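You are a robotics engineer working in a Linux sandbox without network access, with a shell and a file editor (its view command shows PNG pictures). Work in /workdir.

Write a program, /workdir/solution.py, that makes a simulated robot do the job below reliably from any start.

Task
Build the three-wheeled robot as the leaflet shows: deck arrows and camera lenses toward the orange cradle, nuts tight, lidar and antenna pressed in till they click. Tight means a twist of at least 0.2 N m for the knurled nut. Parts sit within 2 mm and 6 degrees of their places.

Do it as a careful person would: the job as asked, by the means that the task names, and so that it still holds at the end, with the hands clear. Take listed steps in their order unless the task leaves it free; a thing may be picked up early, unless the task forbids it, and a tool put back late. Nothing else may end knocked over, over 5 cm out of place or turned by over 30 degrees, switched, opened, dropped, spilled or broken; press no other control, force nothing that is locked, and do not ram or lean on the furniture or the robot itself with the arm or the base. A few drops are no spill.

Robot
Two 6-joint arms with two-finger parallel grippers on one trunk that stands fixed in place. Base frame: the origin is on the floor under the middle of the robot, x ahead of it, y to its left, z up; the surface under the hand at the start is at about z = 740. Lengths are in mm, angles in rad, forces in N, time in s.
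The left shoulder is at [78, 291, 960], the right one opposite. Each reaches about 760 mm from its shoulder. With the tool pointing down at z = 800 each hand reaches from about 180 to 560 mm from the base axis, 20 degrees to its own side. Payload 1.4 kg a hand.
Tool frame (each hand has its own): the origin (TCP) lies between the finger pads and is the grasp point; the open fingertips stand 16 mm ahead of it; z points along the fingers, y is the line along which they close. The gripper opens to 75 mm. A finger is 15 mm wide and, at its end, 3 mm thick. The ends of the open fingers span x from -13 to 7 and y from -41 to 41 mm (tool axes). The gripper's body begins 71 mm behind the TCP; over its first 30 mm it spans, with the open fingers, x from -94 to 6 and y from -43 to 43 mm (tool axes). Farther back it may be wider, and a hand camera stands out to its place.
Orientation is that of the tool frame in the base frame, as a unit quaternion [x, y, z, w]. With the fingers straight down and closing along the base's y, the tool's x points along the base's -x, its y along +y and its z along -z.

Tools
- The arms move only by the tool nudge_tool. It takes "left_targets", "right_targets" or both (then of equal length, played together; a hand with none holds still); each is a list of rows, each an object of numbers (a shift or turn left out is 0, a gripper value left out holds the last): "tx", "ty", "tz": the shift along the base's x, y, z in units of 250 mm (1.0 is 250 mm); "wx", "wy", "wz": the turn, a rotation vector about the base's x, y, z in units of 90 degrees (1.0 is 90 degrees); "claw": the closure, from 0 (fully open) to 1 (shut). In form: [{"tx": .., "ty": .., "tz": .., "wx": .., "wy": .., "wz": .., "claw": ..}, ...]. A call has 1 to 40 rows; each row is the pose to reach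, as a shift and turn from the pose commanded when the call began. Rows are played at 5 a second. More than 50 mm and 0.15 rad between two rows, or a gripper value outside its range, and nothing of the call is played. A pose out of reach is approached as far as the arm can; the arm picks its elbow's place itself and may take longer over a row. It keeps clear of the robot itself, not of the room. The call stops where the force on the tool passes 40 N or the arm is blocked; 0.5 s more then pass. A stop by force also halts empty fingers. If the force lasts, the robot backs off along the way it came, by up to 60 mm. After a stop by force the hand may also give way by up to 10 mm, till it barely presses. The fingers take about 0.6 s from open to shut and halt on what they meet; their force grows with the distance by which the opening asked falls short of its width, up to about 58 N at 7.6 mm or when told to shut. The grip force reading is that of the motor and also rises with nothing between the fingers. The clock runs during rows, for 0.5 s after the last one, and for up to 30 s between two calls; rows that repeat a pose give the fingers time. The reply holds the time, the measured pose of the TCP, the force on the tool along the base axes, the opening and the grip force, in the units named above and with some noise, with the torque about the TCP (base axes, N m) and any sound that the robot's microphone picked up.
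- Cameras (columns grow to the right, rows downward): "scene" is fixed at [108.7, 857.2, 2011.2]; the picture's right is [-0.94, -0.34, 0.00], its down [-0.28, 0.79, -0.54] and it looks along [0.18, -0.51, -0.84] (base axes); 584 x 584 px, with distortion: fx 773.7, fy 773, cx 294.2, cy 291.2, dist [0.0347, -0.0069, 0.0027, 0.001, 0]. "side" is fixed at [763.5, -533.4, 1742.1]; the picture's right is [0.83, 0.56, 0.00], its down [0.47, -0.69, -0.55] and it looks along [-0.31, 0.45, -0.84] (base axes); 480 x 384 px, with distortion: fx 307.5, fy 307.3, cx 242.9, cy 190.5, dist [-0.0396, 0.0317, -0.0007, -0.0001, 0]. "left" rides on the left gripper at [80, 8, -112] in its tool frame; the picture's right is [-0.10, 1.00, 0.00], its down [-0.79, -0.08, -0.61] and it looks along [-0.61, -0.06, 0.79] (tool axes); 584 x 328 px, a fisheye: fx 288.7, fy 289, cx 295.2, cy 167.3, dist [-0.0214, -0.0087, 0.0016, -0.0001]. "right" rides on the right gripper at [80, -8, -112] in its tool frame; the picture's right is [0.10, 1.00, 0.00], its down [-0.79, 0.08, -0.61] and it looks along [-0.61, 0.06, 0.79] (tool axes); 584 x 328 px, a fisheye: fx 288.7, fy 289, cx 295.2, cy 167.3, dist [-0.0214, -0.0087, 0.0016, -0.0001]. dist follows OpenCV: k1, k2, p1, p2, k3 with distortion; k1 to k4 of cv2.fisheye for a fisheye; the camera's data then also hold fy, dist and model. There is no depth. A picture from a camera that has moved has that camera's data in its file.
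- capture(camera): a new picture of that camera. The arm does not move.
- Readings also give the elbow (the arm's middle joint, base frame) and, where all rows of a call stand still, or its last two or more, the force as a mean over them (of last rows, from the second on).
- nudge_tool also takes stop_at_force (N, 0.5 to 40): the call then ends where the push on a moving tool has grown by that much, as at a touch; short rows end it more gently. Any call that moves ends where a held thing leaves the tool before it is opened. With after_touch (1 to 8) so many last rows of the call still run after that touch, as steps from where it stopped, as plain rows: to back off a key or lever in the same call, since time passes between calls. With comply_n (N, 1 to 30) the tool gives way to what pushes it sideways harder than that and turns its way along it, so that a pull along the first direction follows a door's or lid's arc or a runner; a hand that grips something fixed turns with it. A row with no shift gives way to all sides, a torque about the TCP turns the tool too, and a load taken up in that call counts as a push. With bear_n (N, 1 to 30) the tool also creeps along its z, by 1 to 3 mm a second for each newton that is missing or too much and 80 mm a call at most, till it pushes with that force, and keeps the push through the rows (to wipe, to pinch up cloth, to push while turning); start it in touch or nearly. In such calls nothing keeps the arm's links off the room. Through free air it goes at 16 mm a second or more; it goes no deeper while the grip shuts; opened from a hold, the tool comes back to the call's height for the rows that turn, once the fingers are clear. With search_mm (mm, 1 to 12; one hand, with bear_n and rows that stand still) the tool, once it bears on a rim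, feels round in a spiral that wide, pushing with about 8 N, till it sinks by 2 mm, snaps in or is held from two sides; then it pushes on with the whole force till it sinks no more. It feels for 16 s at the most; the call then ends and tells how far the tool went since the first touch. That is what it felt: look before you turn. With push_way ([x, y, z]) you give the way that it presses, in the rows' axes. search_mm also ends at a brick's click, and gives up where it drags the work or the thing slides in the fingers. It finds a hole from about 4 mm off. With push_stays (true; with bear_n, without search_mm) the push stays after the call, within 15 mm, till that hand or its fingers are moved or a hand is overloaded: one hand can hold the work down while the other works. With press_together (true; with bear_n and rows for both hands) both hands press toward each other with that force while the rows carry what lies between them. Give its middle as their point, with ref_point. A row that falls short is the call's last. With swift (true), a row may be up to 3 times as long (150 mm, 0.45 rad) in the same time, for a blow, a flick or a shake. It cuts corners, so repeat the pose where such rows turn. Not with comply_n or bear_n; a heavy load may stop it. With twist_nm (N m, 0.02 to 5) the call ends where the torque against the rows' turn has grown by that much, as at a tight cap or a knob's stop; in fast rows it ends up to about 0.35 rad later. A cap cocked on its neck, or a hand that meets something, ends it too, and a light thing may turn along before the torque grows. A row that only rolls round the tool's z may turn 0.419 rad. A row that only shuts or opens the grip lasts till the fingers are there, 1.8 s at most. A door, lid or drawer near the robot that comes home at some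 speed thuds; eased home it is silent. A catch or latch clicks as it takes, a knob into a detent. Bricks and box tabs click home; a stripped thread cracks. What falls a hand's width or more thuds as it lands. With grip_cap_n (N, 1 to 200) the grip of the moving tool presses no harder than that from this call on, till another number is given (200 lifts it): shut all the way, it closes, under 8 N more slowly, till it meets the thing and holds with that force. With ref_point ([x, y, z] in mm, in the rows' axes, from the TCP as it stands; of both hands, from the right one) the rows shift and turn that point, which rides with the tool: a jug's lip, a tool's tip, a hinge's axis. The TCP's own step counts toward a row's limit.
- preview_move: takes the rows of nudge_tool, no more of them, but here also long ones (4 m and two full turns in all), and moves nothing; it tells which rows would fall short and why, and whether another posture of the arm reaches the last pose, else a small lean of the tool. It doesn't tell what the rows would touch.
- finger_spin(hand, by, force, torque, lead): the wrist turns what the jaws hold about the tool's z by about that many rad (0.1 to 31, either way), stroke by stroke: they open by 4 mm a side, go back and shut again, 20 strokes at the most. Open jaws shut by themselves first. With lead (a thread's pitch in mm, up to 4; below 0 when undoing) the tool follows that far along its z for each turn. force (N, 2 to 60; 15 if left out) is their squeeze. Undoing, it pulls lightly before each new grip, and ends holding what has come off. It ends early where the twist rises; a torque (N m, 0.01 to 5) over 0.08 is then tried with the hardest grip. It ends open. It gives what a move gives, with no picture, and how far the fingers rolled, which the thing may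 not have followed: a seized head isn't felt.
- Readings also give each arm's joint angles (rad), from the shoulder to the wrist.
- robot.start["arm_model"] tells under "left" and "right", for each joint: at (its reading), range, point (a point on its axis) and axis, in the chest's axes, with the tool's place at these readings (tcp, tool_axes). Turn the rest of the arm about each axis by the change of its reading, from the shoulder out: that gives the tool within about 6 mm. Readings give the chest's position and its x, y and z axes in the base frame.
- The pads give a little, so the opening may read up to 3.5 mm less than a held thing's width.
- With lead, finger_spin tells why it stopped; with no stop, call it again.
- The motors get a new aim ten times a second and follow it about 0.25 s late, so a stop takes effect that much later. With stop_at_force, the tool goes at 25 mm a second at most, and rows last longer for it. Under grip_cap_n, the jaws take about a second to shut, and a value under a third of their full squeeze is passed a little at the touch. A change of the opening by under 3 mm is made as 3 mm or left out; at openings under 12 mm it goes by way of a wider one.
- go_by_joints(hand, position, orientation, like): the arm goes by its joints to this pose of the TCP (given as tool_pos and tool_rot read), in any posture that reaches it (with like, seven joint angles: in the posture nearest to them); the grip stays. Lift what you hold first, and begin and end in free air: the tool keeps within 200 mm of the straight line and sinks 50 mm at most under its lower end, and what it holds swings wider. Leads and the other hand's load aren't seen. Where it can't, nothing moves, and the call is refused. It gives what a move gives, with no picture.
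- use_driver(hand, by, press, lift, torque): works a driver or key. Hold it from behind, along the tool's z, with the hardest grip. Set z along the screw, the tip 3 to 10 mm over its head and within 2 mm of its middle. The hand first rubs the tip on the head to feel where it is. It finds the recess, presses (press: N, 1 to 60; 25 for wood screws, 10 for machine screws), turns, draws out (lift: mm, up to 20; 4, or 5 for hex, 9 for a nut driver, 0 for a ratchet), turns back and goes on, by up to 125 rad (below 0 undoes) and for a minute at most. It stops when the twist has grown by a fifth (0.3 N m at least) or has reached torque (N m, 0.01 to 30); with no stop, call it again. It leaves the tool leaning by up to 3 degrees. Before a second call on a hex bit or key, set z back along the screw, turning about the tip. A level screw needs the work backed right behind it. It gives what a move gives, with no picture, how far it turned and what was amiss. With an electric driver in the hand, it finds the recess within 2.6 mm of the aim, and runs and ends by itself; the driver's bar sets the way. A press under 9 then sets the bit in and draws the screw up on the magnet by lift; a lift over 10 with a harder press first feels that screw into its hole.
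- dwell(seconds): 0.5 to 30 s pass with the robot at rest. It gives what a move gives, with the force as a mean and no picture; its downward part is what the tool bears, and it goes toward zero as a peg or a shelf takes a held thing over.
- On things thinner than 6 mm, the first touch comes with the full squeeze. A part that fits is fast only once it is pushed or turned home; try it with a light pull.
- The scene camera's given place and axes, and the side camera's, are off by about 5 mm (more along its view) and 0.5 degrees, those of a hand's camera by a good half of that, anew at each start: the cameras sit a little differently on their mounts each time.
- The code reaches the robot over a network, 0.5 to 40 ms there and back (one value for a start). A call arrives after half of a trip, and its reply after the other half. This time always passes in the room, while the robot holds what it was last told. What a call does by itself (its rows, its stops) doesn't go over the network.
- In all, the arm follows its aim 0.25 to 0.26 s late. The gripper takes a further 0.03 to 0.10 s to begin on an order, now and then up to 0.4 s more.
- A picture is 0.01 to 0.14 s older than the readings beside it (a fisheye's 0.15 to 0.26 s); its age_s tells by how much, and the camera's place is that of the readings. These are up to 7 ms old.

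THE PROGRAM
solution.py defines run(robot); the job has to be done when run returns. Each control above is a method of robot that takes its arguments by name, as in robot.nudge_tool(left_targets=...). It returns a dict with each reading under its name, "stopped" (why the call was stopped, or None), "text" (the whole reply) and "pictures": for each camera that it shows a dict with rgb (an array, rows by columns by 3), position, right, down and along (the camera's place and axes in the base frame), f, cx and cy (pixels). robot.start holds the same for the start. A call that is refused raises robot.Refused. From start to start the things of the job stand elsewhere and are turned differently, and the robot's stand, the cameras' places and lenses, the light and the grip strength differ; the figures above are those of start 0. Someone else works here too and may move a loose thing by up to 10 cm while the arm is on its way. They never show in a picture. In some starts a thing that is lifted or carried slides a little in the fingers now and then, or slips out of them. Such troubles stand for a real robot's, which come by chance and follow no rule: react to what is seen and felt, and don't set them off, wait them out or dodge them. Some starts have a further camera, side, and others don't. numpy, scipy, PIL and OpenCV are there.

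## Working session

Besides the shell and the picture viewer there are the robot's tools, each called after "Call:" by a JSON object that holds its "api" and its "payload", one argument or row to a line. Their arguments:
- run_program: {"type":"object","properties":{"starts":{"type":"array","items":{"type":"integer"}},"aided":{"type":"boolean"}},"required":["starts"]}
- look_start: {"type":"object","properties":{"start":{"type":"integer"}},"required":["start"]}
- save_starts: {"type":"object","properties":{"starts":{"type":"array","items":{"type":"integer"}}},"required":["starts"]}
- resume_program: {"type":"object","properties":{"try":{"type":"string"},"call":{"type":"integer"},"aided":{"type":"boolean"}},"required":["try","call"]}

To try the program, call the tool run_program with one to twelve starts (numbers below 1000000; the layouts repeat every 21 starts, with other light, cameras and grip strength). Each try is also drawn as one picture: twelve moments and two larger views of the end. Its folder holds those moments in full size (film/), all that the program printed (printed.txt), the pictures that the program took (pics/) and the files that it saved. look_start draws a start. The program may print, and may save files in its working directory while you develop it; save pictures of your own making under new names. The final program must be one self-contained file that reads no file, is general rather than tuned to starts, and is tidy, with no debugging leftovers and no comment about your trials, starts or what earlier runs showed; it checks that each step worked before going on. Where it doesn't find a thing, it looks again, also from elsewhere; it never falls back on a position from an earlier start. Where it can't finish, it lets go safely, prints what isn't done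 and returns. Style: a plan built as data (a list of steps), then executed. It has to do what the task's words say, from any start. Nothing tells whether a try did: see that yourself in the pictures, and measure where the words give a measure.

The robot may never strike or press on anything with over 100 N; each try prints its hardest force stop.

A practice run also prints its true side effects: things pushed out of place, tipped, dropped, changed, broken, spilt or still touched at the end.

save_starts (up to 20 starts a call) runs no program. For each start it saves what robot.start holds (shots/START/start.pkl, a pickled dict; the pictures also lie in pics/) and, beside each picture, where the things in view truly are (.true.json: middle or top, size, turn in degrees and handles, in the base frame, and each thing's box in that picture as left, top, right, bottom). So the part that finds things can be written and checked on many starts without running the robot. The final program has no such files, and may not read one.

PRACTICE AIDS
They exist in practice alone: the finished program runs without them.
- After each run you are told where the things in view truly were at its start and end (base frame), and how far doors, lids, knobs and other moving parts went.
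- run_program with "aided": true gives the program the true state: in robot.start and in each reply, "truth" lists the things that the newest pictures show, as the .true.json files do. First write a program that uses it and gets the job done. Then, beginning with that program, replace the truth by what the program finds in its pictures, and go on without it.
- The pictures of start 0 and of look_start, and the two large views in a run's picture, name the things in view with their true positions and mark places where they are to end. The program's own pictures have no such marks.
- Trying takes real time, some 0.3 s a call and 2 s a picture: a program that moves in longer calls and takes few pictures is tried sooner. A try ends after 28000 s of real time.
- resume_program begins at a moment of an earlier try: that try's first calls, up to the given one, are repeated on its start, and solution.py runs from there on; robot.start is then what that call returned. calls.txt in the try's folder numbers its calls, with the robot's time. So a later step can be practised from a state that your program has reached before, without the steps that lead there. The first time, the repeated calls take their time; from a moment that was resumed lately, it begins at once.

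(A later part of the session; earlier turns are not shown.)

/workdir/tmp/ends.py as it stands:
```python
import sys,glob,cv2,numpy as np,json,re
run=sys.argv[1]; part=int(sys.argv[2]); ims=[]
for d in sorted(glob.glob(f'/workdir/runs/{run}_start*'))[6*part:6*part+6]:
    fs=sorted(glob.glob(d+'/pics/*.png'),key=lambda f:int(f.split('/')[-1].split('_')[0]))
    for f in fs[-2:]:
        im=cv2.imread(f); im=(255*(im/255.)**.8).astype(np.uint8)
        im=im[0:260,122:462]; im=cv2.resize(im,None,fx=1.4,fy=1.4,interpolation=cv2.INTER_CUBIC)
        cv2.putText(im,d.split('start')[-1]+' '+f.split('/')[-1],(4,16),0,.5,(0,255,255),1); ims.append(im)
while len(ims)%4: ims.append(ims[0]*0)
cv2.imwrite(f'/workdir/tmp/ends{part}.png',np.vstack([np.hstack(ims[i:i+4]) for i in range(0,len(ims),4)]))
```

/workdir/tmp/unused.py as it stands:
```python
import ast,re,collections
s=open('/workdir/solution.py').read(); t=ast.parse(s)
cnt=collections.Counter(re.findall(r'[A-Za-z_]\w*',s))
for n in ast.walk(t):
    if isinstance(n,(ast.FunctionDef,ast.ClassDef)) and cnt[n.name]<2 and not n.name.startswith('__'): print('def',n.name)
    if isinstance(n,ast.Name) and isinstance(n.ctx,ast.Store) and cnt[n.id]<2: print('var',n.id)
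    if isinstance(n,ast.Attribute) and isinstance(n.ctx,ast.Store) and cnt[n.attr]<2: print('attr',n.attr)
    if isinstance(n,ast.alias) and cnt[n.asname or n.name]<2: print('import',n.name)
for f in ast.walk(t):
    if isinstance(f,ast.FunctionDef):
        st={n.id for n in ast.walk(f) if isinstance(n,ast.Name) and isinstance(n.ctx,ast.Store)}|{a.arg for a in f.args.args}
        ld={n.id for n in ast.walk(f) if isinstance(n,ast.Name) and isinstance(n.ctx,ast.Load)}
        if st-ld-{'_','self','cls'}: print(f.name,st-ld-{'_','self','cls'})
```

Call:
{"api": "run_program", "payload": {
  "starts": [358,359,360,361,362,363,364,365,366,367]
}}

```text
start 358: the program ran to its end; ended at 2147 s after 1276 calls; force stops 0; side effects: none; picture: runs/055_start358/film.png
truly, at the start (base frame, mm): drive unit middle [398.0, 478.0, 761.0], turned -109.0 degrees; drive unit middle [331.0, 258.0, 761.0], turned 105.0 degrees; drive unit middle [354.0, 69.0, 761.0], turned 111.0 degrees; short spacer middle [379.0, -289.0, 755.0], turned 103.0 degrees; short spacer middle [449.0, -526.0, 755.0], turned 94.0 degrees; short spacer middle [448.0, -144.0, 755.0], turned 166.0 degrees; long spacer middle [384.0, -60.0, 765.0], turned 72.0 degrees; long spacer middle [445.0, -477.0, 765.0], turned -46.0 degrees; long spacer middle [380.0, -208.0, 765.0], turned 178.0 degrees; lower deck middle [624.0, 243.0, 760.0], turned 180.0 degrees; upper deck middle [570.0, -205.0, 761.0], turned -90.0 degrees; robot battery middle [594.0, 485.0, 755.0], turned -121.0 degrees; robot computer middle [724.0, 411.0, 751.0], turned -70.0 degrees; stereo camera middle [424.0, -402.0, 754.0], turned 61.0 degrees; knurled nut middle [338.0, -82.0, 748.0], turned -121.0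 degrees; knurled nut middle [430.0, -307.0, 748.0], turned 172.0 degrees
truly, at the end (base frame, mm): drive unit middle [563.0, 91.0, 785.0], turned 58.0 degrees; drive unit middle [559.0, -34.0, 785.0], turned -62.0 degrees; drive unit middle [453.0, 33.0, 785.0], turned 178.0 degrees; short spacer middle [490.0, -26.0, 785.0], turned 87.0 degrees; short spacer middle [591.0, 27.0, 785.0], turned 133.0 degrees; long spacer middle [591.0, 27.0, 829.0], turned 91.0 degrees; long spacer middle [490.0, -26.0, 829.0], turned 84.0 degrees; long spacer middle [495.0, 88.0, 829.0], turned -179.0 degrees; lower deck middle [526.0, 30.0, 809.0], turned -92.0 degrees; upper deck middle [525.0, 30.0, 863.0], turned -92.0 degrees; robot battery middle [534.0, 30.0, 819.0], turned 89.0 degrees; robot computer middle [474.0, 31.0, 815.0], turned -92.0 degrees; stereo camera middle [467.0, 32.0, 872.0], turned -92.0 degrees; knurled nut middle [591.0, 27.0, 867.0], turned -163.0 degrees; knurled nut middle [494.0, 88.0, 867.0], turned -167.0 degrees; knurled nut middle [490.0, -26.0, 867.0], turned 154.0 degrees
The robot is built.

start 359: the program ran to its end; ended at 1962 s after 1144 calls; force stops 0; side effects: none; picture: runs/055_start359/film.png
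truly, at the start (base frame, mm): drive unit middle [418.0, 382.0, 761.0], turned 97.0 degrees; drive unit middle [391.0, 255.0, 771.0], turned 180.0 degrees; drive unit middle [391.0, 170.0, 771.0], turned 180.0 degrees; short spacer middle [387.0, 82.0, 755.0], turned -48.0 degrees; short spacer middle [341.0, -39.0, 755.0], turned -141.0 degrees; short spacer middle [708.0, -329.0, 755.0], turned -174.0 degrees; long spacer middle [334.0, -497.0, 765.0], turned 86.0 degrees; long spacer middle [762.0, -376.0, 765.0], turned 68.0 degrees; long spacer middle [341.0, -166.0, 771.0], turned -147.0 degrees; lower deck middle [555.0, 227.0, 760.0], turned -9.0 degrees; upper deck middle [570.0, -255.0, 761.0], turned -90.0 degrees; robot battery middle [530.0, 408.0, 755.0], turned -180.0 degrees; robot computer middle [727.0, 384.0, 751.0], turned -175.0 degrees; stereo camera middle [428.0, -419.0, 754.0], turned 138.0 degrees; knurled nut middle [411.0, -214.0, 748.0], turned -76.0 degrees; knurled nut middle [692.0, -116.0, 748.0], turned -118.0 degrees
truly, at the end (base frame, mm): drive unit middle [563.0, 42.0, 785.0], turned 59.0 degrees; drive unit middle [559.0, -84.0, 785.0], turned -61.0 degrees; drive unit middle [453.0, -19.0, 785.0], turned 179.0 degrees; short spacer middle [491.0, -76.0, 785.0], turned -155.0 degrees; long spacer middle [490.0, -76.0, 829.0], turned 95.0 degrees; long spacer middle [493.0, 38.0, 829.0], turned 144.0 degrees; long spacer middle [590.0, -21.0, 829.0], turned -101.0 degrees; lower deck middle [526.0, -20.0, 809.0], turned -91.0 degrees; upper deck middle [524.0, -20.0, 863.0], turned -91.0 degrees; robot battery middle [534.0, -20.0, 819.0], turned 89.0 degrees; robot computer middle [474.0, -19.0, 815.0], turned 89.0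 degrees; stereo camera middle [466.0, -18.0, 872.0], turned -92.0 degrees; knurled nut middle [493.0, 38.0, 867.0], turned -60.0 degrees; knurled nut middle [591.0, -21.0, 867.0], turned -134.0 degrees; knurled nut middle [491.0, -76.0, 867.0], turned -178.0 degrees; round lidar middle [524.0, -20.0, 886.0], turned 114.0 degrees
The robot is built.

start 360: the program ran to its end; ended at 1967 s after 1136 calls; force stops 0; side effects: none; picture: runs/055_start360/film.png
truly, at the start (base frame, mm): drive unit middle [463.0, 478.0, 761.0], turned 163.0 degrees; drive unit middle [341.0, 305.0, 771.0], turned 180.0 degrees; drive unit middle [277.0, 153.0, 761.0], turned -53.0 degrees; short spacer middle [378.0, -232.0, 755.0], turned 71.0 degrees; short spacer middle [350.0, -159.0, 755.0], turned 37.0 degrees; short spacer middle [339.0, -102.0, 755.0], turned -124.0 degrees; long spacer middle [565.0, -441.0, 765.0], turned -34.0 degrees; long spacer middle [499.0, -463.0, 765.0], turned -135.0 degrees; long spacer middle [418.0, -504.0, 765.0], turned -131.0 degrees; lower deck middle [511.0, 281.0, 760.0], turned -2.0 degrees; upper deck middle [520.0, -205.0, 761.0], turned -90.0 degrees; robot battery middle [688.0, 510.0, 755.0], turned 146.0 degrees; robot computer middle [706.0, 245.0, 751.0], turned 48.0 degrees; stereo camera middle [313.0, -468.0, 754.0], turned 141.0 degrees; knurled nut middle [400.0, -125.0, 748.0], turned -81.0 degrees; knurled nut middle [620.0, -329.0, 748.0], turned 67.0 degrees
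truly, at the end (base frame, mm): drive unit middle [511.0, 93.0, 785.0], turned 60.0 degrees; drive unit middle [511.0, -33.0, 785.0], turned -59.0 degrees; drive unit middle [402.0, 30.0, 785.0], turned -180.0 degrees; short spacer middle [442.0, -28.0, 785.0], turned -125.0 degrees; short spacer middle [442.0, 87.0, 785.0], turned 54.0 degrees; short spacer middle [541.0, 31.0, 785.0], turned -168.0 degrees; long spacer middle [541.0, 31.0, 829.0], turned 5.0 degrees; long spacer middle [441.0, 87.0, 829.0], turned -22.0 degrees; long spacer middle [441.0, -27.0, 829.0], turned -171.0 degrees; lower deck middle [474.0, 30.0, 809.0], turned -90.0 degrees; upper deck middle [474.0, 30.0, 863.0], turned -90.0 degrees; robot battery middle [482.0, 30.0, 819.0], turned -90.0 degrees; robot computer middle [422.0, 30.0, 815.0], turned 90.0 degrees; stereo camera middle [416.0, 30.0, 872.0], turned -90.0 degrees; knurled nut middle [541.0, 30.0, 867.0], turned -118.0 degrees; knurled nut middle [441.0, 87.0, 867.0], turned 77.0 degrees
The robot is built.

start 361: the program ran to its end; ended at 2038 s after 1200 calls; force stops 0; side effects: none; picture: runs/055_start361/film.png
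truly, at the start (base frame, mm): drive unit middle [363.0, 390.0, 761.0], turned 154.0 degrees; drive unit middle [292.0, 208.0, 767.0], turned 175.0 degrees; drive unit middle [271.0, 70.0, 761.0], turned 101.0 degrees; short spacer middle [386.0, 61.0, 755.0], turned -102.0 degrees; short spacer middle [333.0, -16.0, 755.0], turned 57.0 degrees; short spacer middle [407.0, -340.0, 755.0], turned -28.0 degrees; long spacer middle [342.0, -214.0, 765.0], turned -4.0 degrees; long spacer middle [331.0, -174.0, 765.0], turned 42.0 degrees; long spacer middle [261.0, -267.0, 747.0], turned -76.0 degrees; lower deck middle [520.0, 165.0, 760.0], turned -90.0 degrees; upper deck middle [551.0, -329.0, 761.0], turned -89.0 degrees; robot battery middle [623.0, 432.0, 755.0], turned 53.0 degrees; robot computer middle [740.0, 309.0, 751.0], turned -80.0 degrees; stereo camera middle [416.0, -576.0, 754.0], turned 46.0 degrees; knurled nut middle [349.0, -409.0, 748.0], turned 110.0 degrees; knurled nut middle [406.0, -467.0, 748.0], turned 37.0 degrees
truly, at the end (base frame, mm): drive unit middle [513.0, -9.0, 785.0], turned 58.0 degrees; drive unit middle [510.0, -134.0, 785.0], turned -61.0 degrees; drive unit middle [403.0, -68.0, 785.0], turned 178.0 degrees; short spacer middle [541.0, -72.0, 785.0], turned -53.0 degrees; short spacer middle [444.0, -12.0, 785.0], turned 79.0 degrees; short spacer middle [440.0, -127.0, 785.0], turned -5.0 degrees; long spacer middle [443.0, -12.0, 829.0], turned 4.0 degrees; long spacer middle [541.0, -72.0, 829.0], turned 96.0 degrees; long spacer middle [440.0, -126.0, 829.0], turned 51.0 degrees; lower deck middle [475.0, -70.0, 809.0], turned -92.0 degrees; upper deck middle [475.0, -70.0, 863.0], turned -91.0 degrees; robot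 battery middle [483.0, -69.0, 819.0], turned -92.0 degrees; robot computer middle [424.0, -68.0, 815.0], turned -92.0 degrees; stereo camera middle [416.0, -69.0, 872.0], turned -91.0 degrees; knurled nut middle [444.0, -12.0, 867.0], turned -163.0 degrees; knurled nut middle [441.0, -126.0, 867.0], turned 2.0 degrees
The robot is built.

start 362: the program ran to its end; ended at 2245 s after 1322 calls; force stops 0; side effects: none; picture: runs/055_start362/film.png
truly, at the start (base frame, mm): drive unit middle [527.0, 472.0, 761.0], turned -142.0 degrees; drive unit middle [344.0, 281.0, 770.0], turned 129.0 degrees; drive unit middle [391.0, 170.0, 771.0], turned 180.0 degrees; short spacer middle [389.0, 9.0, 755.0], turned 129.0 degrees; short spacer middle [394.0, -283.0, 755.0], turned 93.0 degrees; short spacer middle [363.0, -477.0, 755.0], turned 63.0 degrees; long spacer middle [387.0, -67.0, 765.0], turned 84.0 degrees; long spacer middle [596.0, -504.0, 765.0], turned 17.0 degrees; long spacer middle [352.0, -23.0, 765.0], turned 178.0 degrees; lower deck middle [601.0, 221.0, 760.0], turned -95.0 degrees; upper deck middle [570.0, -255.0, 761.0], turned -90.0 degrees; robot battery middle [728.0, 375.0, 755.0], turned -74.0 degrees; robot computer middle [383.0, 438.0, 751.0], turned -15.0 degrees; stereo camera middle [452.0, -455.0, 754.0], turned 68.0 degrees; knurled nut middle [753.0, -381.0, 748.0], turned 69.0 degrees; knurled nut middle [419.0, -525.0, 748.0], turned 23.0 degrees
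truly, at the end (base frame, mm): drive unit middle [561.0, 42.0, 785.0], turned 59.0 degrees; drive unit middle [560.0, -83.0, 785.0], turned -61.0 degrees; drive unit middle [452.0, -20.0, 785.0], turned -180.0 degrees; short spacer middle [491.0, 38.0, 785.0], turned -132.0 degrees; short spacer middle [491.0, -77.0, 785.0], turned -79.0 degrees; long spacer middle [491.0, -78.0, 829.0], turned 89.0 degrees; long spacer middle [491.0, 38.0, 829.0], turned 129.0 degrees; lower deck middle [524.0, -20.0, 809.0], turned -90.0 degrees; upper deck middle [524.0, -20.0, 863.0], turned -90.0 degrees; robot battery middle [532.0, -20.0, 819.0], turned -90.0 degrees; robot computer middle [473.0, -20.0, 815.0], turned -90.0 degrees; stereo camera middle [466.0, -20.0, 872.0], turned -90.0 degrees; knurled nut middle [590.0, -20.0, 867.0], turned 103.0 degrees; knurled nut middle [491.0, 37.0, 867.0], turned 92.0 degrees; knurled nut middle [491.0, -77.0, 867.0], turned -180.0 degrees; round lidar middle [524.0, -20.0, 886.0], turned -28.0 degrees
Trying again: the left arm was stopped: stopped in row 9 (left hand): the held thing left the tool; the commanded pose is now the measured one.
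Trying again: the left arm was stopped: stopped in row 4 (left hand): the held thing left the tool; the commanded pose is now the measured one.
Trying again: the left arm was stopped: stopped in row 11 (left hand): the held thing left the tool; the commanded pose is now the measured one.
Trying again: the right arm was stopped: stopped in row 9 (right hand): the held thing left the tool; the commanded pose is now the measured one.
Trying again: the right arm was stopped: stopped in row 4 (right hand): the held thing left the tool; the commanded pose is now the measured one.
The robot is built.

start 363: the program ran to its end; ended at 1970 s after 1138 calls; force stops 0; side effects: none; picture: runs/055_start363/film.png
truly, at the start (base frame, mm): drive unit middle [425.0, 464.0, 761.0], turned 174.0 degrees; drive unit middle [341.0, 305.0, 771.0], turned 180.0 degrees; drive unit middle [341.0, 220.0, 771.0], turned 180.0 degrees; short spacer middle [310.0, 5.0, 755.0], turned 74.0 degrees; short spacer middle [313.0, 99.0, 755.0], turned 173.0 degrees; short spacer middle [305.0, -72.0, 755.0], turned -61.0 degrees; long spacer middle [517.0, -331.0, 769.0], turned 81.0 degrees; long spacer middle [382.0, -503.0, 765.0], turned -12.0 degrees; long spacer middle [259.0, -359.0, 765.0], turned 159.0 degrees; lower deck middle [560.0, 250.0, 760.0], turned -166.0 degrees; upper deck middle [553.0, -219.0, 761.0], turned 179.0 degrees; robot battery middle [656.0, 427.0, 755.0], turned -175.0 degrees; robot computer middle [607.0, 512.0, 751.0], turned 109.0 degrees; stereo camera middle [405.0, -319.0, 754.0], turned 1.0 degrees; knurled nut middle [387.0, -146.0, 748.0], turned -110.0 degrees; knurled nut middle [420.0, -265.0, 748.0], turned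 159.0 degrees
truly, at the end (base frame, mm): drive unit middle [513.0, 91.0, 785.0], turned 58.0 degrees; drive unit middle [509.0, -34.0, 785.0], turned -61.0 degrees; drive unit middle [402.0, 33.0, 785.0], turned 179.0 degrees; short spacer middle [541.0, 28.0, 785.0], turned 60.0 degrees; short spacer middle [444.0, 88.0, 785.0], turned 27.0 degrees; short spacer middle [440.0, -27.0, 785.0], turned 78.0 degrees; long spacer middle [541.0, 27.0, 829.0], turned -157.0 degrees; long spacer middle [440.0, -26.0, 829.0], turned 64.0 degrees; long spacer middle [444.0, 88.0, 829.0], turned -74.0 degrees; lower deck middle [475.0, 30.0, 809.0], turned -92.0 degrees; upper deck middle [475.0, 30.0, 863.0], turned -92.0 degrees; robot battery middle [483.0, 29.0, 819.0], turned 88.0 degrees; robot computer middle [423.0, 32.0, 815.0], turned 89.0 degrees; stereo camera middle [418.0, 32.0, 872.0], turned -92.0 degrees; knurled nut middle [541.0, 28.0, 867.0], turned -122.0 degrees; knurled nut middle [444.0, 88.0, 867.0], turned 78.0 degrees
The robot is built.

start 364: the program ran to its end; ended at 2224 s after 1287 calls; force stops 0; side effects: none; picture: runs/055_start364/film.png
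truly, at the start (base frame, mm): drive unit middle [535.0, 377.0, 761.0], turned -18.0 degrees; drive unit middle [391.0, 155.0, 771.0], turned 180.0 degrees; drive unit middle [391.0, 70.0, 771.0], turned 180.0 degrees; short spacer middle [372.0, -78.0, 755.0], turned 85.0 degrees; short spacer middle [450.0, -476.0, 755.0], turned -131.0 degrees; short spacer middle [416.0, -280.0, 755.0], turned -19.0 degrees; long spacer middle [394.0, -459.0, 765.0], turned 111.0 degrees; long spacer middle [417.0, -634.0, 765.0], turned -85.0 degrees; long spacer middle [570.0, -458.0, 756.0], turned 171.0 degrees; lower deck middle [603.0, 211.0, 756.0], turned 7.0 degrees; upper deck middle [570.0, -355.0, 761.0], turned -90.0 degrees; robot battery middle [363.0, -21.0, 755.0], turned -25.0 degrees; robot computer middle [435.0, 303.0, 751.0], turned 78.0 degrees; stereo camera middle [397.0, -168.0, 754.0], turned 96.0 degrees; knurled nut middle [340.0, -169.0, 748.0], turned 167.0 degrees; knurled nut middle [439.0, -535.0, 748.0], turned -120.0 degrees
truly, at the end (base frame, mm): drive unit middle [561.0, -57.0, 785.0], turned 60.0 degrees; drive unit middle [561.0, -182.0, 785.0], turned -60.0 degrees; drive unit middle [453.0, -119.0, 785.0], turned 179.0 degrees; short spacer middle [591.0, -119.0, 785.0], turned 155.0 degrees; short spacer middle [492.0, -177.0, 785.0], turned -103.0 degrees; short spacer middle [492.0, -62.0, 785.0], turned -136.0 degrees; long spacer middle [491.0, -62.0, 829.0], turned 158.0 degrees; long spacer middle [491.0, -177.0, 829.0], turned -35.0 degrees; long spacer middle [591.0, -119.0, 829.0], turned 132.0 degrees; lower deck middle [525.0, -119.0, 809.0], turned -90.0 degrees; upper deck middle [524.0, -120.0, 863.0], turned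 -90.0 degrees; robot battery middle [533.0, -119.0, 819.0], turned 90.0 degrees; robot computer middle [473.0, -119.0, 815.0], turned 90.0 degrees; stereo camera middle [466.0, -120.0, 872.0], turned -89.0 degrees; knurled nut middle [492.0, -62.0, 867.0], turned -147.0 degrees; knurled nut middle [492.0, -177.0, 867.0], turned 35.0 degrees
The robot is built.

start 365: the program ran to its end; ended at 1938 s after 1135 calls; force stops 0; side effects: none; picture: runs/055_start365/film.png
truly, at the start (base frame, mm): drive unit middle [502.0, 519.0, 761.0], turned 10.0 degrees; drive unit middle [502.0, 445.0, 761.0], turned 4.0 degrees; drive unit middle [286.0, 175.0, 761.0], turned 83.0 degrees; short spacer middle [295.0, 87.0, 755.0], turned -75.0 degrees; short spacer middle [343.0, -379.0, 755.0], turned 54.0 degrees; short spacer middle [610.0, -322.0, 755.0], turned 50.0 degrees; long spacer middle [268.0, -319.0, 765.0], turned -48.0 degrees; long spacer middle [308.0, -74.0, 765.0], turned 158.0 degrees; long spacer middle [569.0, -442.0, 765.0], turned 30.0 degrees; lower deck middle [559.0, 250.0, 760.0], turned -180.0 degrees; upper deck middle [520.0, -205.0, 761.0], turned -90.0 degrees; robot battery middle [417.0, 311.0, 755.0], turned 103.0 degrees; robot computer middle [413.0, 492.0, 751.0], turned -63.0 degrees; stereo camera middle [369.0, -125.0, 754.0], turned -100.0 degrees; knurled nut middle [359.0, -212.0, 748.0], turned 160.0 degrees; knurled nut middle [670.0, -409.0, 748.0], turned 48.0 degrees
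truly, at the end (base frame, mm): drive unit middle [514.0, 91.0, 785.0], turned 58.0 degrees; drive unit middle [510.0, -34.0, 785.0], turned -62.0 degrees; drive unit middle [402.0, 33.0, 785.0], turned 178.0 degrees; short spacer middle [541.0, 27.0, 785.0], turned -84.0 degrees; short spacer middle [440.0, -26.0, 785.0], turned 25.0 degrees; short spacer middle [444.0, 88.0, 785.0], turned 153.0 degrees; long spacer middle [445.0, 89.0, 829.0], turned -71.0 degrees; long spacer middle [541.0, 28.0, 829.0], turned 173.0 degrees; long spacer middle [440.0, -26.0, 829.0], turned 69.0 degrees; lower deck middle [475.0, 30.0, 809.0], turned -92.0 degrees; upper deck middle [475.0, 30.0, 863.0], turned -92.0 degrees; robot battery middle [483.0, 30.0, 819.0], turned 88.0 degrees; robot computer middle [424.0, 31.0, 815.0], turned -92.0 degrees; stereo camera middle [417.0, 32.0, 872.0], turned -92.0 degrees; knurled nut middle [444.0, 88.0, 867.0], turned -158.0 degrees; knurled nut middle [440.0, -26.0, 867.0], turned 104.0 degrees
The robot is built.

start 366: the program ran to its end; ended at 2425 s after 1458 calls; force stops 0; side effects: none; picture: runs/055_start366/film.png
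truly, at the start (base frame, mm): drive unit middle [376.0, 290.0, 761.0], turned 81.0 degrees; drive unit middle [423.0, 463.0, 761.0], turned -3.0 degrees; drive unit middle [400.0, 82.0, 761.0], turned 175.0 degrees; short spacer middle [420.0, -66.0, 755.0], turned 163.0 degrees; short spacer middle [438.0, -337.0, 755.0], turned 173.0 degrees; short spacer middle [523.0, -336.0, 755.0], turned -42.0 degrees; long spacer middle [420.0, 16.0, 765.0], turned -125.0 degrees; long spacer middle [363.0, -14.0, 765.0], turned 17.0 degrees; long spacer middle [482.0, -362.0, 765.0], turned 52.0 degrees; lower deck middle [586.0, 269.0, 760.0], turned -163.0 degrees; upper deck middle [620.0, -205.0, 761.0], turned -90.0 degrees; robot battery middle [564.0, 457.0, 755.0], turned 82.0 degrees; robot computer middle [757.0, 462.0, 751.0], turned -168.0 degrees; stereo camera middle [478.0, -259.0, 754.0], turned -87.0 degrees; knurled nut middle [736.0, 122.0, 748.0], turned 138.0 degrees; knurled nut middle [496.0, -126.0, 748.0], turned 166.0 degrees
truly, at the end (base frame, mm): drive unit middle [611.0, -34.0, 785.0], turned -61.0 degrees; drive unit middle [613.0, 91.0, 785.0], turned 59.0 degrees; drive unit middle [503.0, 30.0, 785.0], turned 179.0 degrees; short spacer middle [641.0, 28.0, 785.0], turned 139.0 degrees; short spacer middle [541.0, -28.0, 785.0], turned 154.0 degrees; short spacer middle [543.0, 87.0, 785.0], turned 70.0 degrees; long spacer middle [641.0, 28.0, 829.0], turned -128.0 degrees; long spacer middle [543.0, 87.0, 829.0], turned -51.0 degrees; long spacer middle [542.0, -28.0, 829.0], turned 53.0 degrees; lower deck middle [576.0, 29.0, 809.0], turned -91.0 degrees; upper deck middle [576.0, 29.0, 863.0], turned -90.0 degrees; robot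 battery middle [584.0, 29.0, 819.0], turned 89.0 degrees; robot computer middle [524.0, 30.0, 815.0], turned 89.0 degrees; stereo camera middle [518.0, 29.0, 872.0], turned -91.0 degrees; knurled nut middle [543.0, 87.0, 867.0], turned 5.0 degrees; knurled nut middle [642.0, 28.0, 867.0], turned 93.0 degrees
Trying again: the computer rides on the rim of its pocket.
Trying again: the left arm was stopped: stopped in row 11 (left hand): the held thing left the tool; the commanded pose is now the measured one.
Trying again: the left arm was stopped: stopped in row 8 (left hand): the held thing left the tool; the commanded pose is now the measured one.
Trying again: the fingers catch on something beside the nut.
The robot is built.

start 367: the program ran to its end; ended at 2541 s after 1387 calls; force stops 0; side effects: none; picture: runs/055_start367/film.png
truly, at the start (base frame, mm): drive unit middle [391.0, 440.0, 771.0], turned 180.0 degrees; drive unit middle [517.0, 462.0, 761.0], turned -23.0 degrees; drive unit middle [465.0, 352.0, 761.0], turned -2.0 degrees; short spacer middle [368.0, 99.0, 755.0], turned -31.0 degrees; short spacer middle [461.0, -267.0, 755.0], turned -93.0 degrees; short spacer middle [457.0, -365.0, 755.0], turned 46.0 degrees; long spacer middle [450.0, -179.0, 765.0], turned 168.0 degrees; long spacer middle [610.0, -255.0, 747.0], turned -25.0 degrees; long spacer middle [350.0, -192.0, 771.0], turned -154.0 degrees; lower deck middle [623.0, 302.0, 760.0], turned -179.0 degrees; upper deck middle [570.0, -155.0, 761.0], turned -90.0 degrees; robot battery middle [778.0, 411.0, 755.0], turned 47.0 degrees; robot computer middle [631.0, 490.0, 751.0], turned -46.0 degrees; stereo camera middle [344.0, -408.0, 754.0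], turned 128.0 degrees; knurled nut middle [430.0, -73.0, 748.0], turned -48.0 degrees; knurled nut middle [446.0, -122.0, 748.0], turned -88.0 degrees
truly, at the end (base frame, mm): drive unit middle [452.0, 80.0, 785.0], turned 179.0 degrees; drive unit middle [560.0, 17.0, 785.0], turned -60.0 degrees; drive unit middle [561.0, 142.0, 785.0], turned 59.0 degrees; short spacer middle [591.0, 79.0, 785.0], turned -9.0 degrees; short spacer middle [492.0, 137.0, 785.0], turned 9.0 degrees; short spacer middle [491.0, 22.0, 785.0], turned -176.0 degrees; long spacer middle [590.0, 79.0, 829.0], turned -146.0 degrees; long spacer middle [491.0, 22.0, 829.0], turned -99.0 degrees; long spacer middle [491.0, 137.0, 829.0], turned -78.0 degrees; lower deck middle [525.0, 79.0, 809.0], turned -90.0 degrees; upper deck middle [524.0, 79.0, 863.0], turned -90.0 degrees; robot battery middle [532.0, 79.0, 819.0], turned -90.0 degrees; robot computer middle [473.0, 80.0, 815.0], turned -90.0 degrees; stereo camera middle [466.0, 80.0, 872.0], turned -91.0 degrees; knurled nut middle [590.0, 79.0, 867.0], turned -45.0 degrees; knurled nut middle [492.0, 137.0, 867.0], turned -45.0 degrees
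The robot is built.
```

```bash
cd /workdir; python tmp/ends.py 055 0; python tmp/ends.py 055 1; cat > tmp/nuts.py <<'EOF'
import sys,glob,cv2,numpy as np
ims=[]
for d in sorted(glob.glob(f'/workdir/runs/{sys.argv[1]}_start*')):
    im=cv2.imread(sorted(glob.glob(d+'/film/*.png'))[-1])[:,120:520]
    cv2.putText(im,d.split('start')[-1],(4,16),0,.6,(0,255,255),1); ims.append(im)
while len(ims)%5: ims.append(ims[0]*0)
cv2.imwrite('/workdir/tmp/a.png',np.vstack([np.hstack(ims[i:i+5]) for i in range(0,len(ims),5)]))
EOF
python tmp/nuts.py 055
```

```text
(no output)
```

View /workdir/tmp/ends0.png

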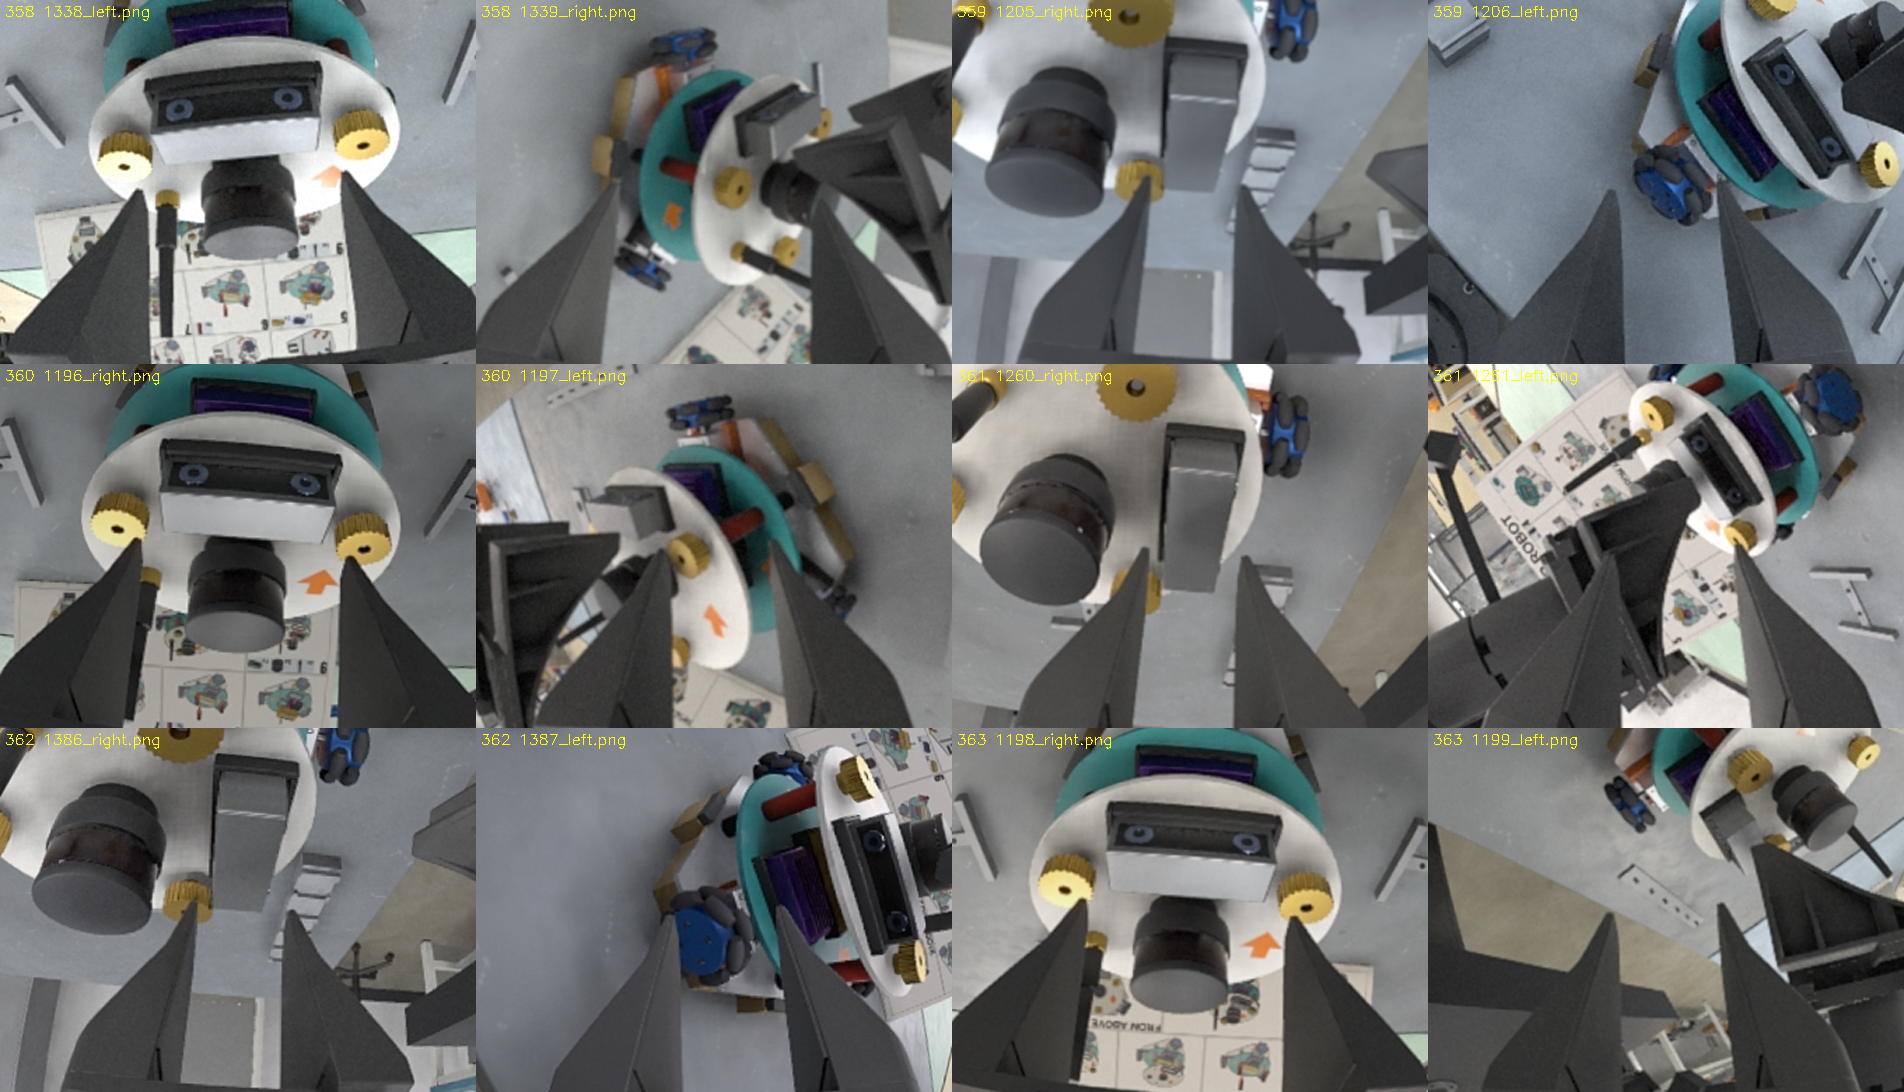

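View /workdir/tmp/ends1.png

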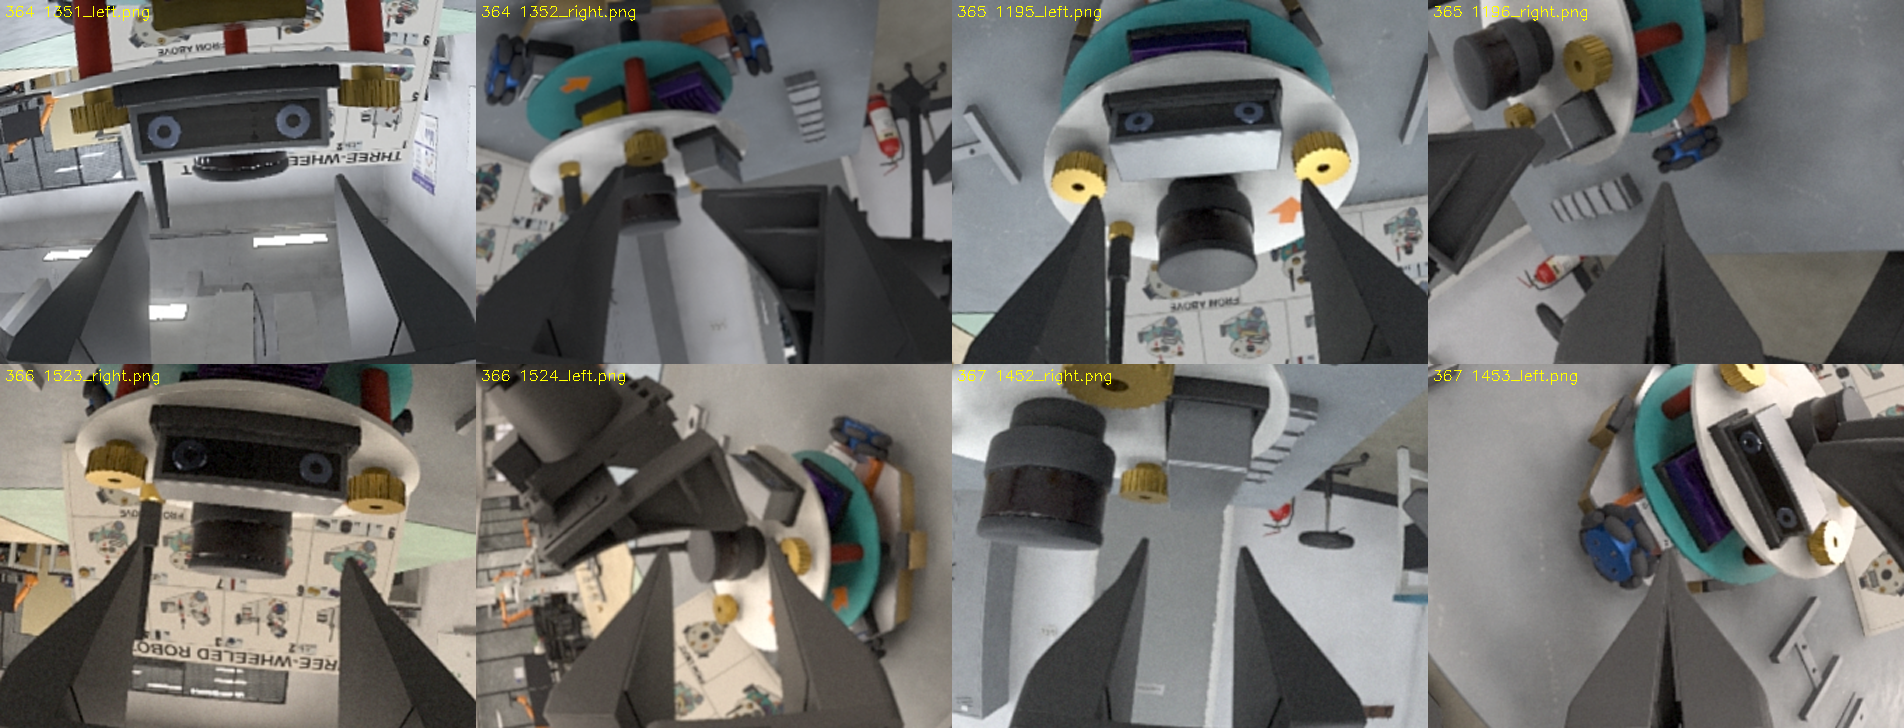

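View /workdir/tmp/a.png

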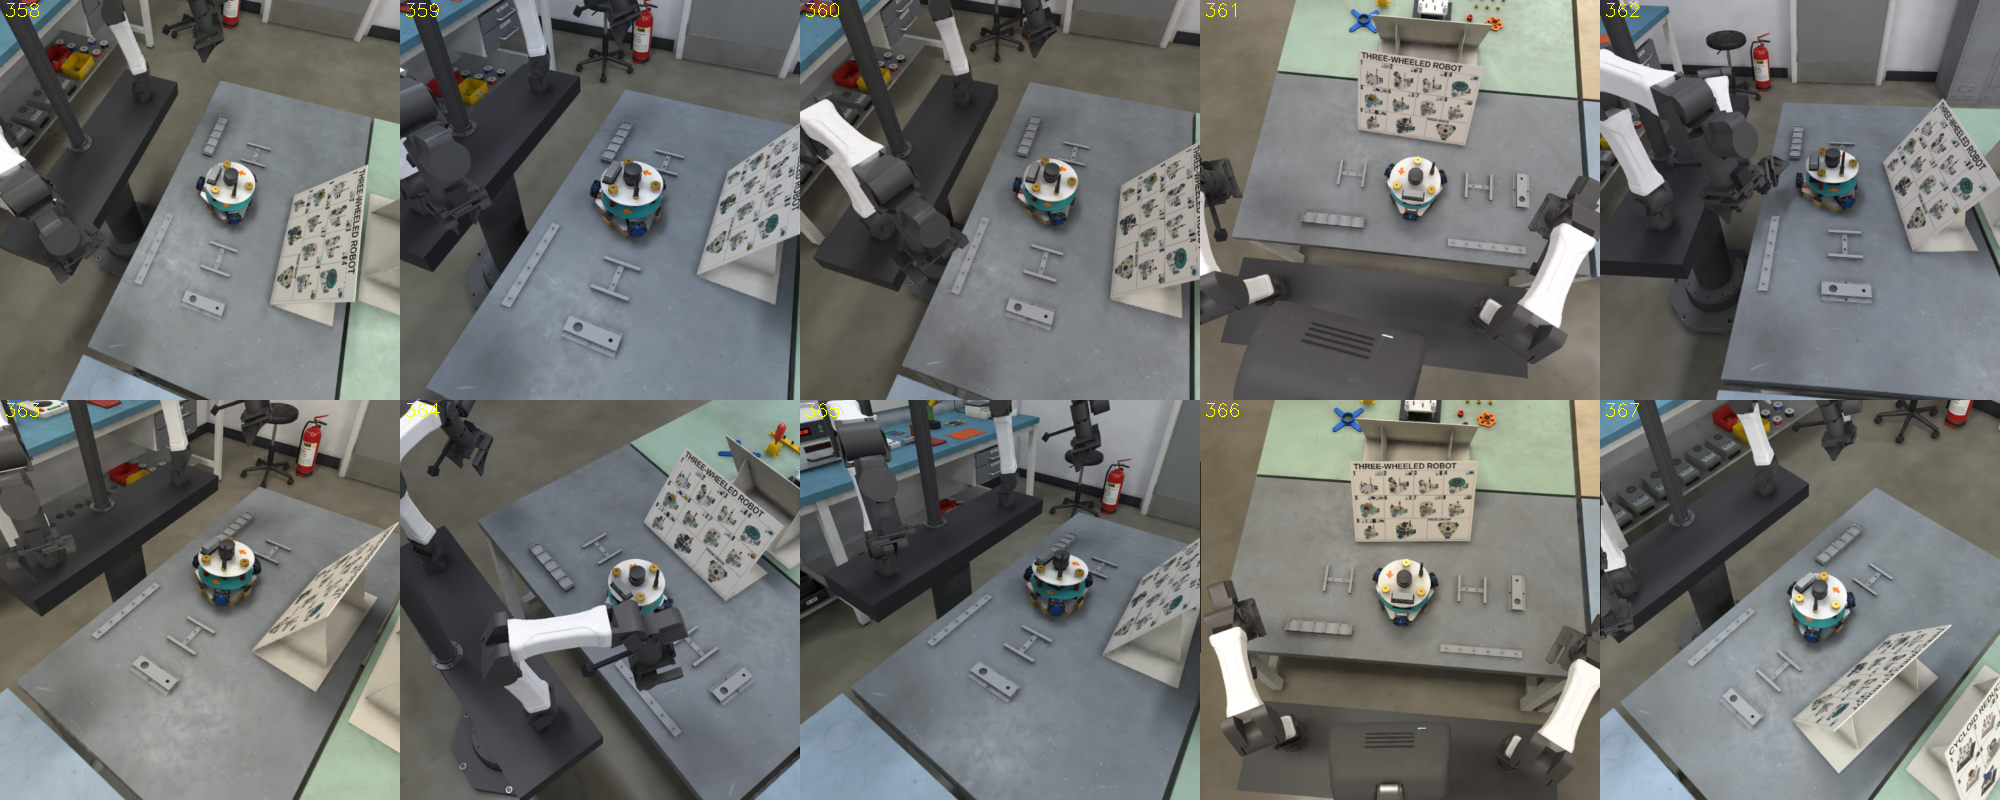

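```bash
cd /workdir; for s in 363 364 365; do echo == $s; tail -5 runs/055_start$s/calls.txt; ls runs/055_start$s/film | tail -2; done; cat runs/055_start364/pics/1352_right.json; echo; cat runs/055_start364/pics/1351_left.json; echo; for d in runs/04[5-8]_* runs/05[45]_*; do echo -n "$(tail -3 $d/calls.txt | awk '{printf substr($4,1,1)}') "; done; cmp solution.py tmp/solution_055.py && cmp solution.py runs/055_start364/solution.py && echo same
```

```text
== 363
1134 1959.8 s dwell
1135 1959.8 s capture
1136 1960.0 s capture
1137 1965.2 s nudge_tool
1138 1970.0 s nudge_tool
10_1675s.png
11_1970s.png
== 364
1283 2213.9 s dwell
1284 2213.9 s capture
1285 2214.1 s capture
1286 2219.8 s nudge_tool
1287 2223.8 s nudge_tool
10_1885s.png
11_2224s.png
== 365
1131 1927.7 s dwell
1132 1927.8 s capture
1133 1927.9 s capture
1134 1932.6 s nudge_tool
1135 1937.9 s nudge_tool
10_1620s.png
11_1938s.png
{"position": [383.9, -394.9, 961.8], "right": [-0.8918, 0.3395, 0.299], "down": [0.3265, 0.0255, 0.9449], "along": [0.3132, 0.9402, -0.1336], "f": 288.7, "cx": 295.2, "cy": 167.3, "fy": 289.0, "dist": [-0.0214, -0.0087, 0.0016, -0.0001], "model": "fisheye", "age_s": 0.187}
{"position": [323.8, -113.6, 869.6], "right": [0.0161, 0.9941, 0.1071], "down": [-0.3825, -0.0929, 0.9193], "along": [0.9239, -0.0558, 0.3788], "f": 288.7, "cx": 295.2, "cy": 167.3, "fy": 289.0, "dist": [-0.0214, -0.0087, 0.0016, -0.0001], "model": "fisheye", "age_s": 0.214}
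cnn cnn cnn dcn cnn cnn dcn cnn cnn cnn cnn cnn cnn cnn cnn cnn cnn cnn nnn dcn cnn cnn cnn cnn nnn cnn cnn cnn cnn cnn cnn cnn cnn dcn cnn cnn cnn cnn cnn cnn cnn cnn cnn cnn cnn cnn cnn cnn cnn cnn cnn cnn cnn cnn cnn ccn cnn cnn cnn cnn cnn same
```

```bash
cd /workdir; grep -n "#" solution.py | grep -v "^[0-9]*:# ----" | cut -c1-170; echo; grep -n "open(\|pickle\|truth\|imwrite\|sleep\|print(" solution.py | cut -c1-160; python tmp/unused.py; wc -l solution.py
```

```text
162:# Tones of a face that looks up (brightness and two colour differences, the bench being 1, 0, 0), then
163:# how much its brightness and its hue vary.
352:# Sections of a finger: z, x from, x to, gap to the pad's plane, thickness at the front and at the back.
565:# How far the joints truly are from their readings, as mean and spread in degrees: a fixed zero, sag for
566:# each N m of load, play against the last motion, and a rest that follows no rule.
573:# How far an arm's base may be from its place, and its upper arm from its length.
576:GRAIN = 0.65  # Close up, edges are measured in steps of this length, and not in pixels.
682:    # ---- arms and cameras
788:    # ---- bodies
884:    # ---- fitting a body to a picture
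1257:BEND = radians(14)  # The most by which the elbow follows in one row.
1259:# How far the joints trail their aims: against their motion, then for each N m of load against their motion and at rest.
1687:# Turns after which a drive unit or a block looks much the same from afar.
1690:UPSIDE_DOWN_ODDS = {"nut": 0.15, "lidar": -0.05}  # These two are top-heavy.
1929:# Tool poses of a hand that lies on its side, from the point on which the back of its lower fingertip rests.
1933:# Tool poses from a nut's foot, with the pads centred on the knurl and the fingertips just above the deck.
1937:# Pairs of faces that the pads can take: the frame between them, whose y is the line of closing, their distance,
1938:# their half sizes along x and z, and a cost for a poor hold or a poor view. A cylinder has one half size of 0.
2229:# How much thicker a part is right beside its handle, where the fingertips may come to hold it just as well.
2231:# How far a part may have slid in the fingers: hardly, a little, much.
2376:LEAD = 1 / (2 * np.pi)  # How far a nut goes down for each radian.
2377:TIGHT = 0.29  # The twist aimed at, N m, with a margin for the joints' friction.
2378:BIT = radians(18)  # The shortest stroke on a nut.
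2391:# The points with which a part meets its seat, and how much lower than the last the first of them is held on the way in.
2392:# A part that goes over a stud leans the other way.

2838:                print(f"Trying again: {trouble}.")
2869:        print(f"Giving up: {trouble}.")
2875:    print("Not fitted: " + ", ".join(KINDS[step.kind].name for step in todo) if todo else "The robot is built.")
2875 solution.py
```

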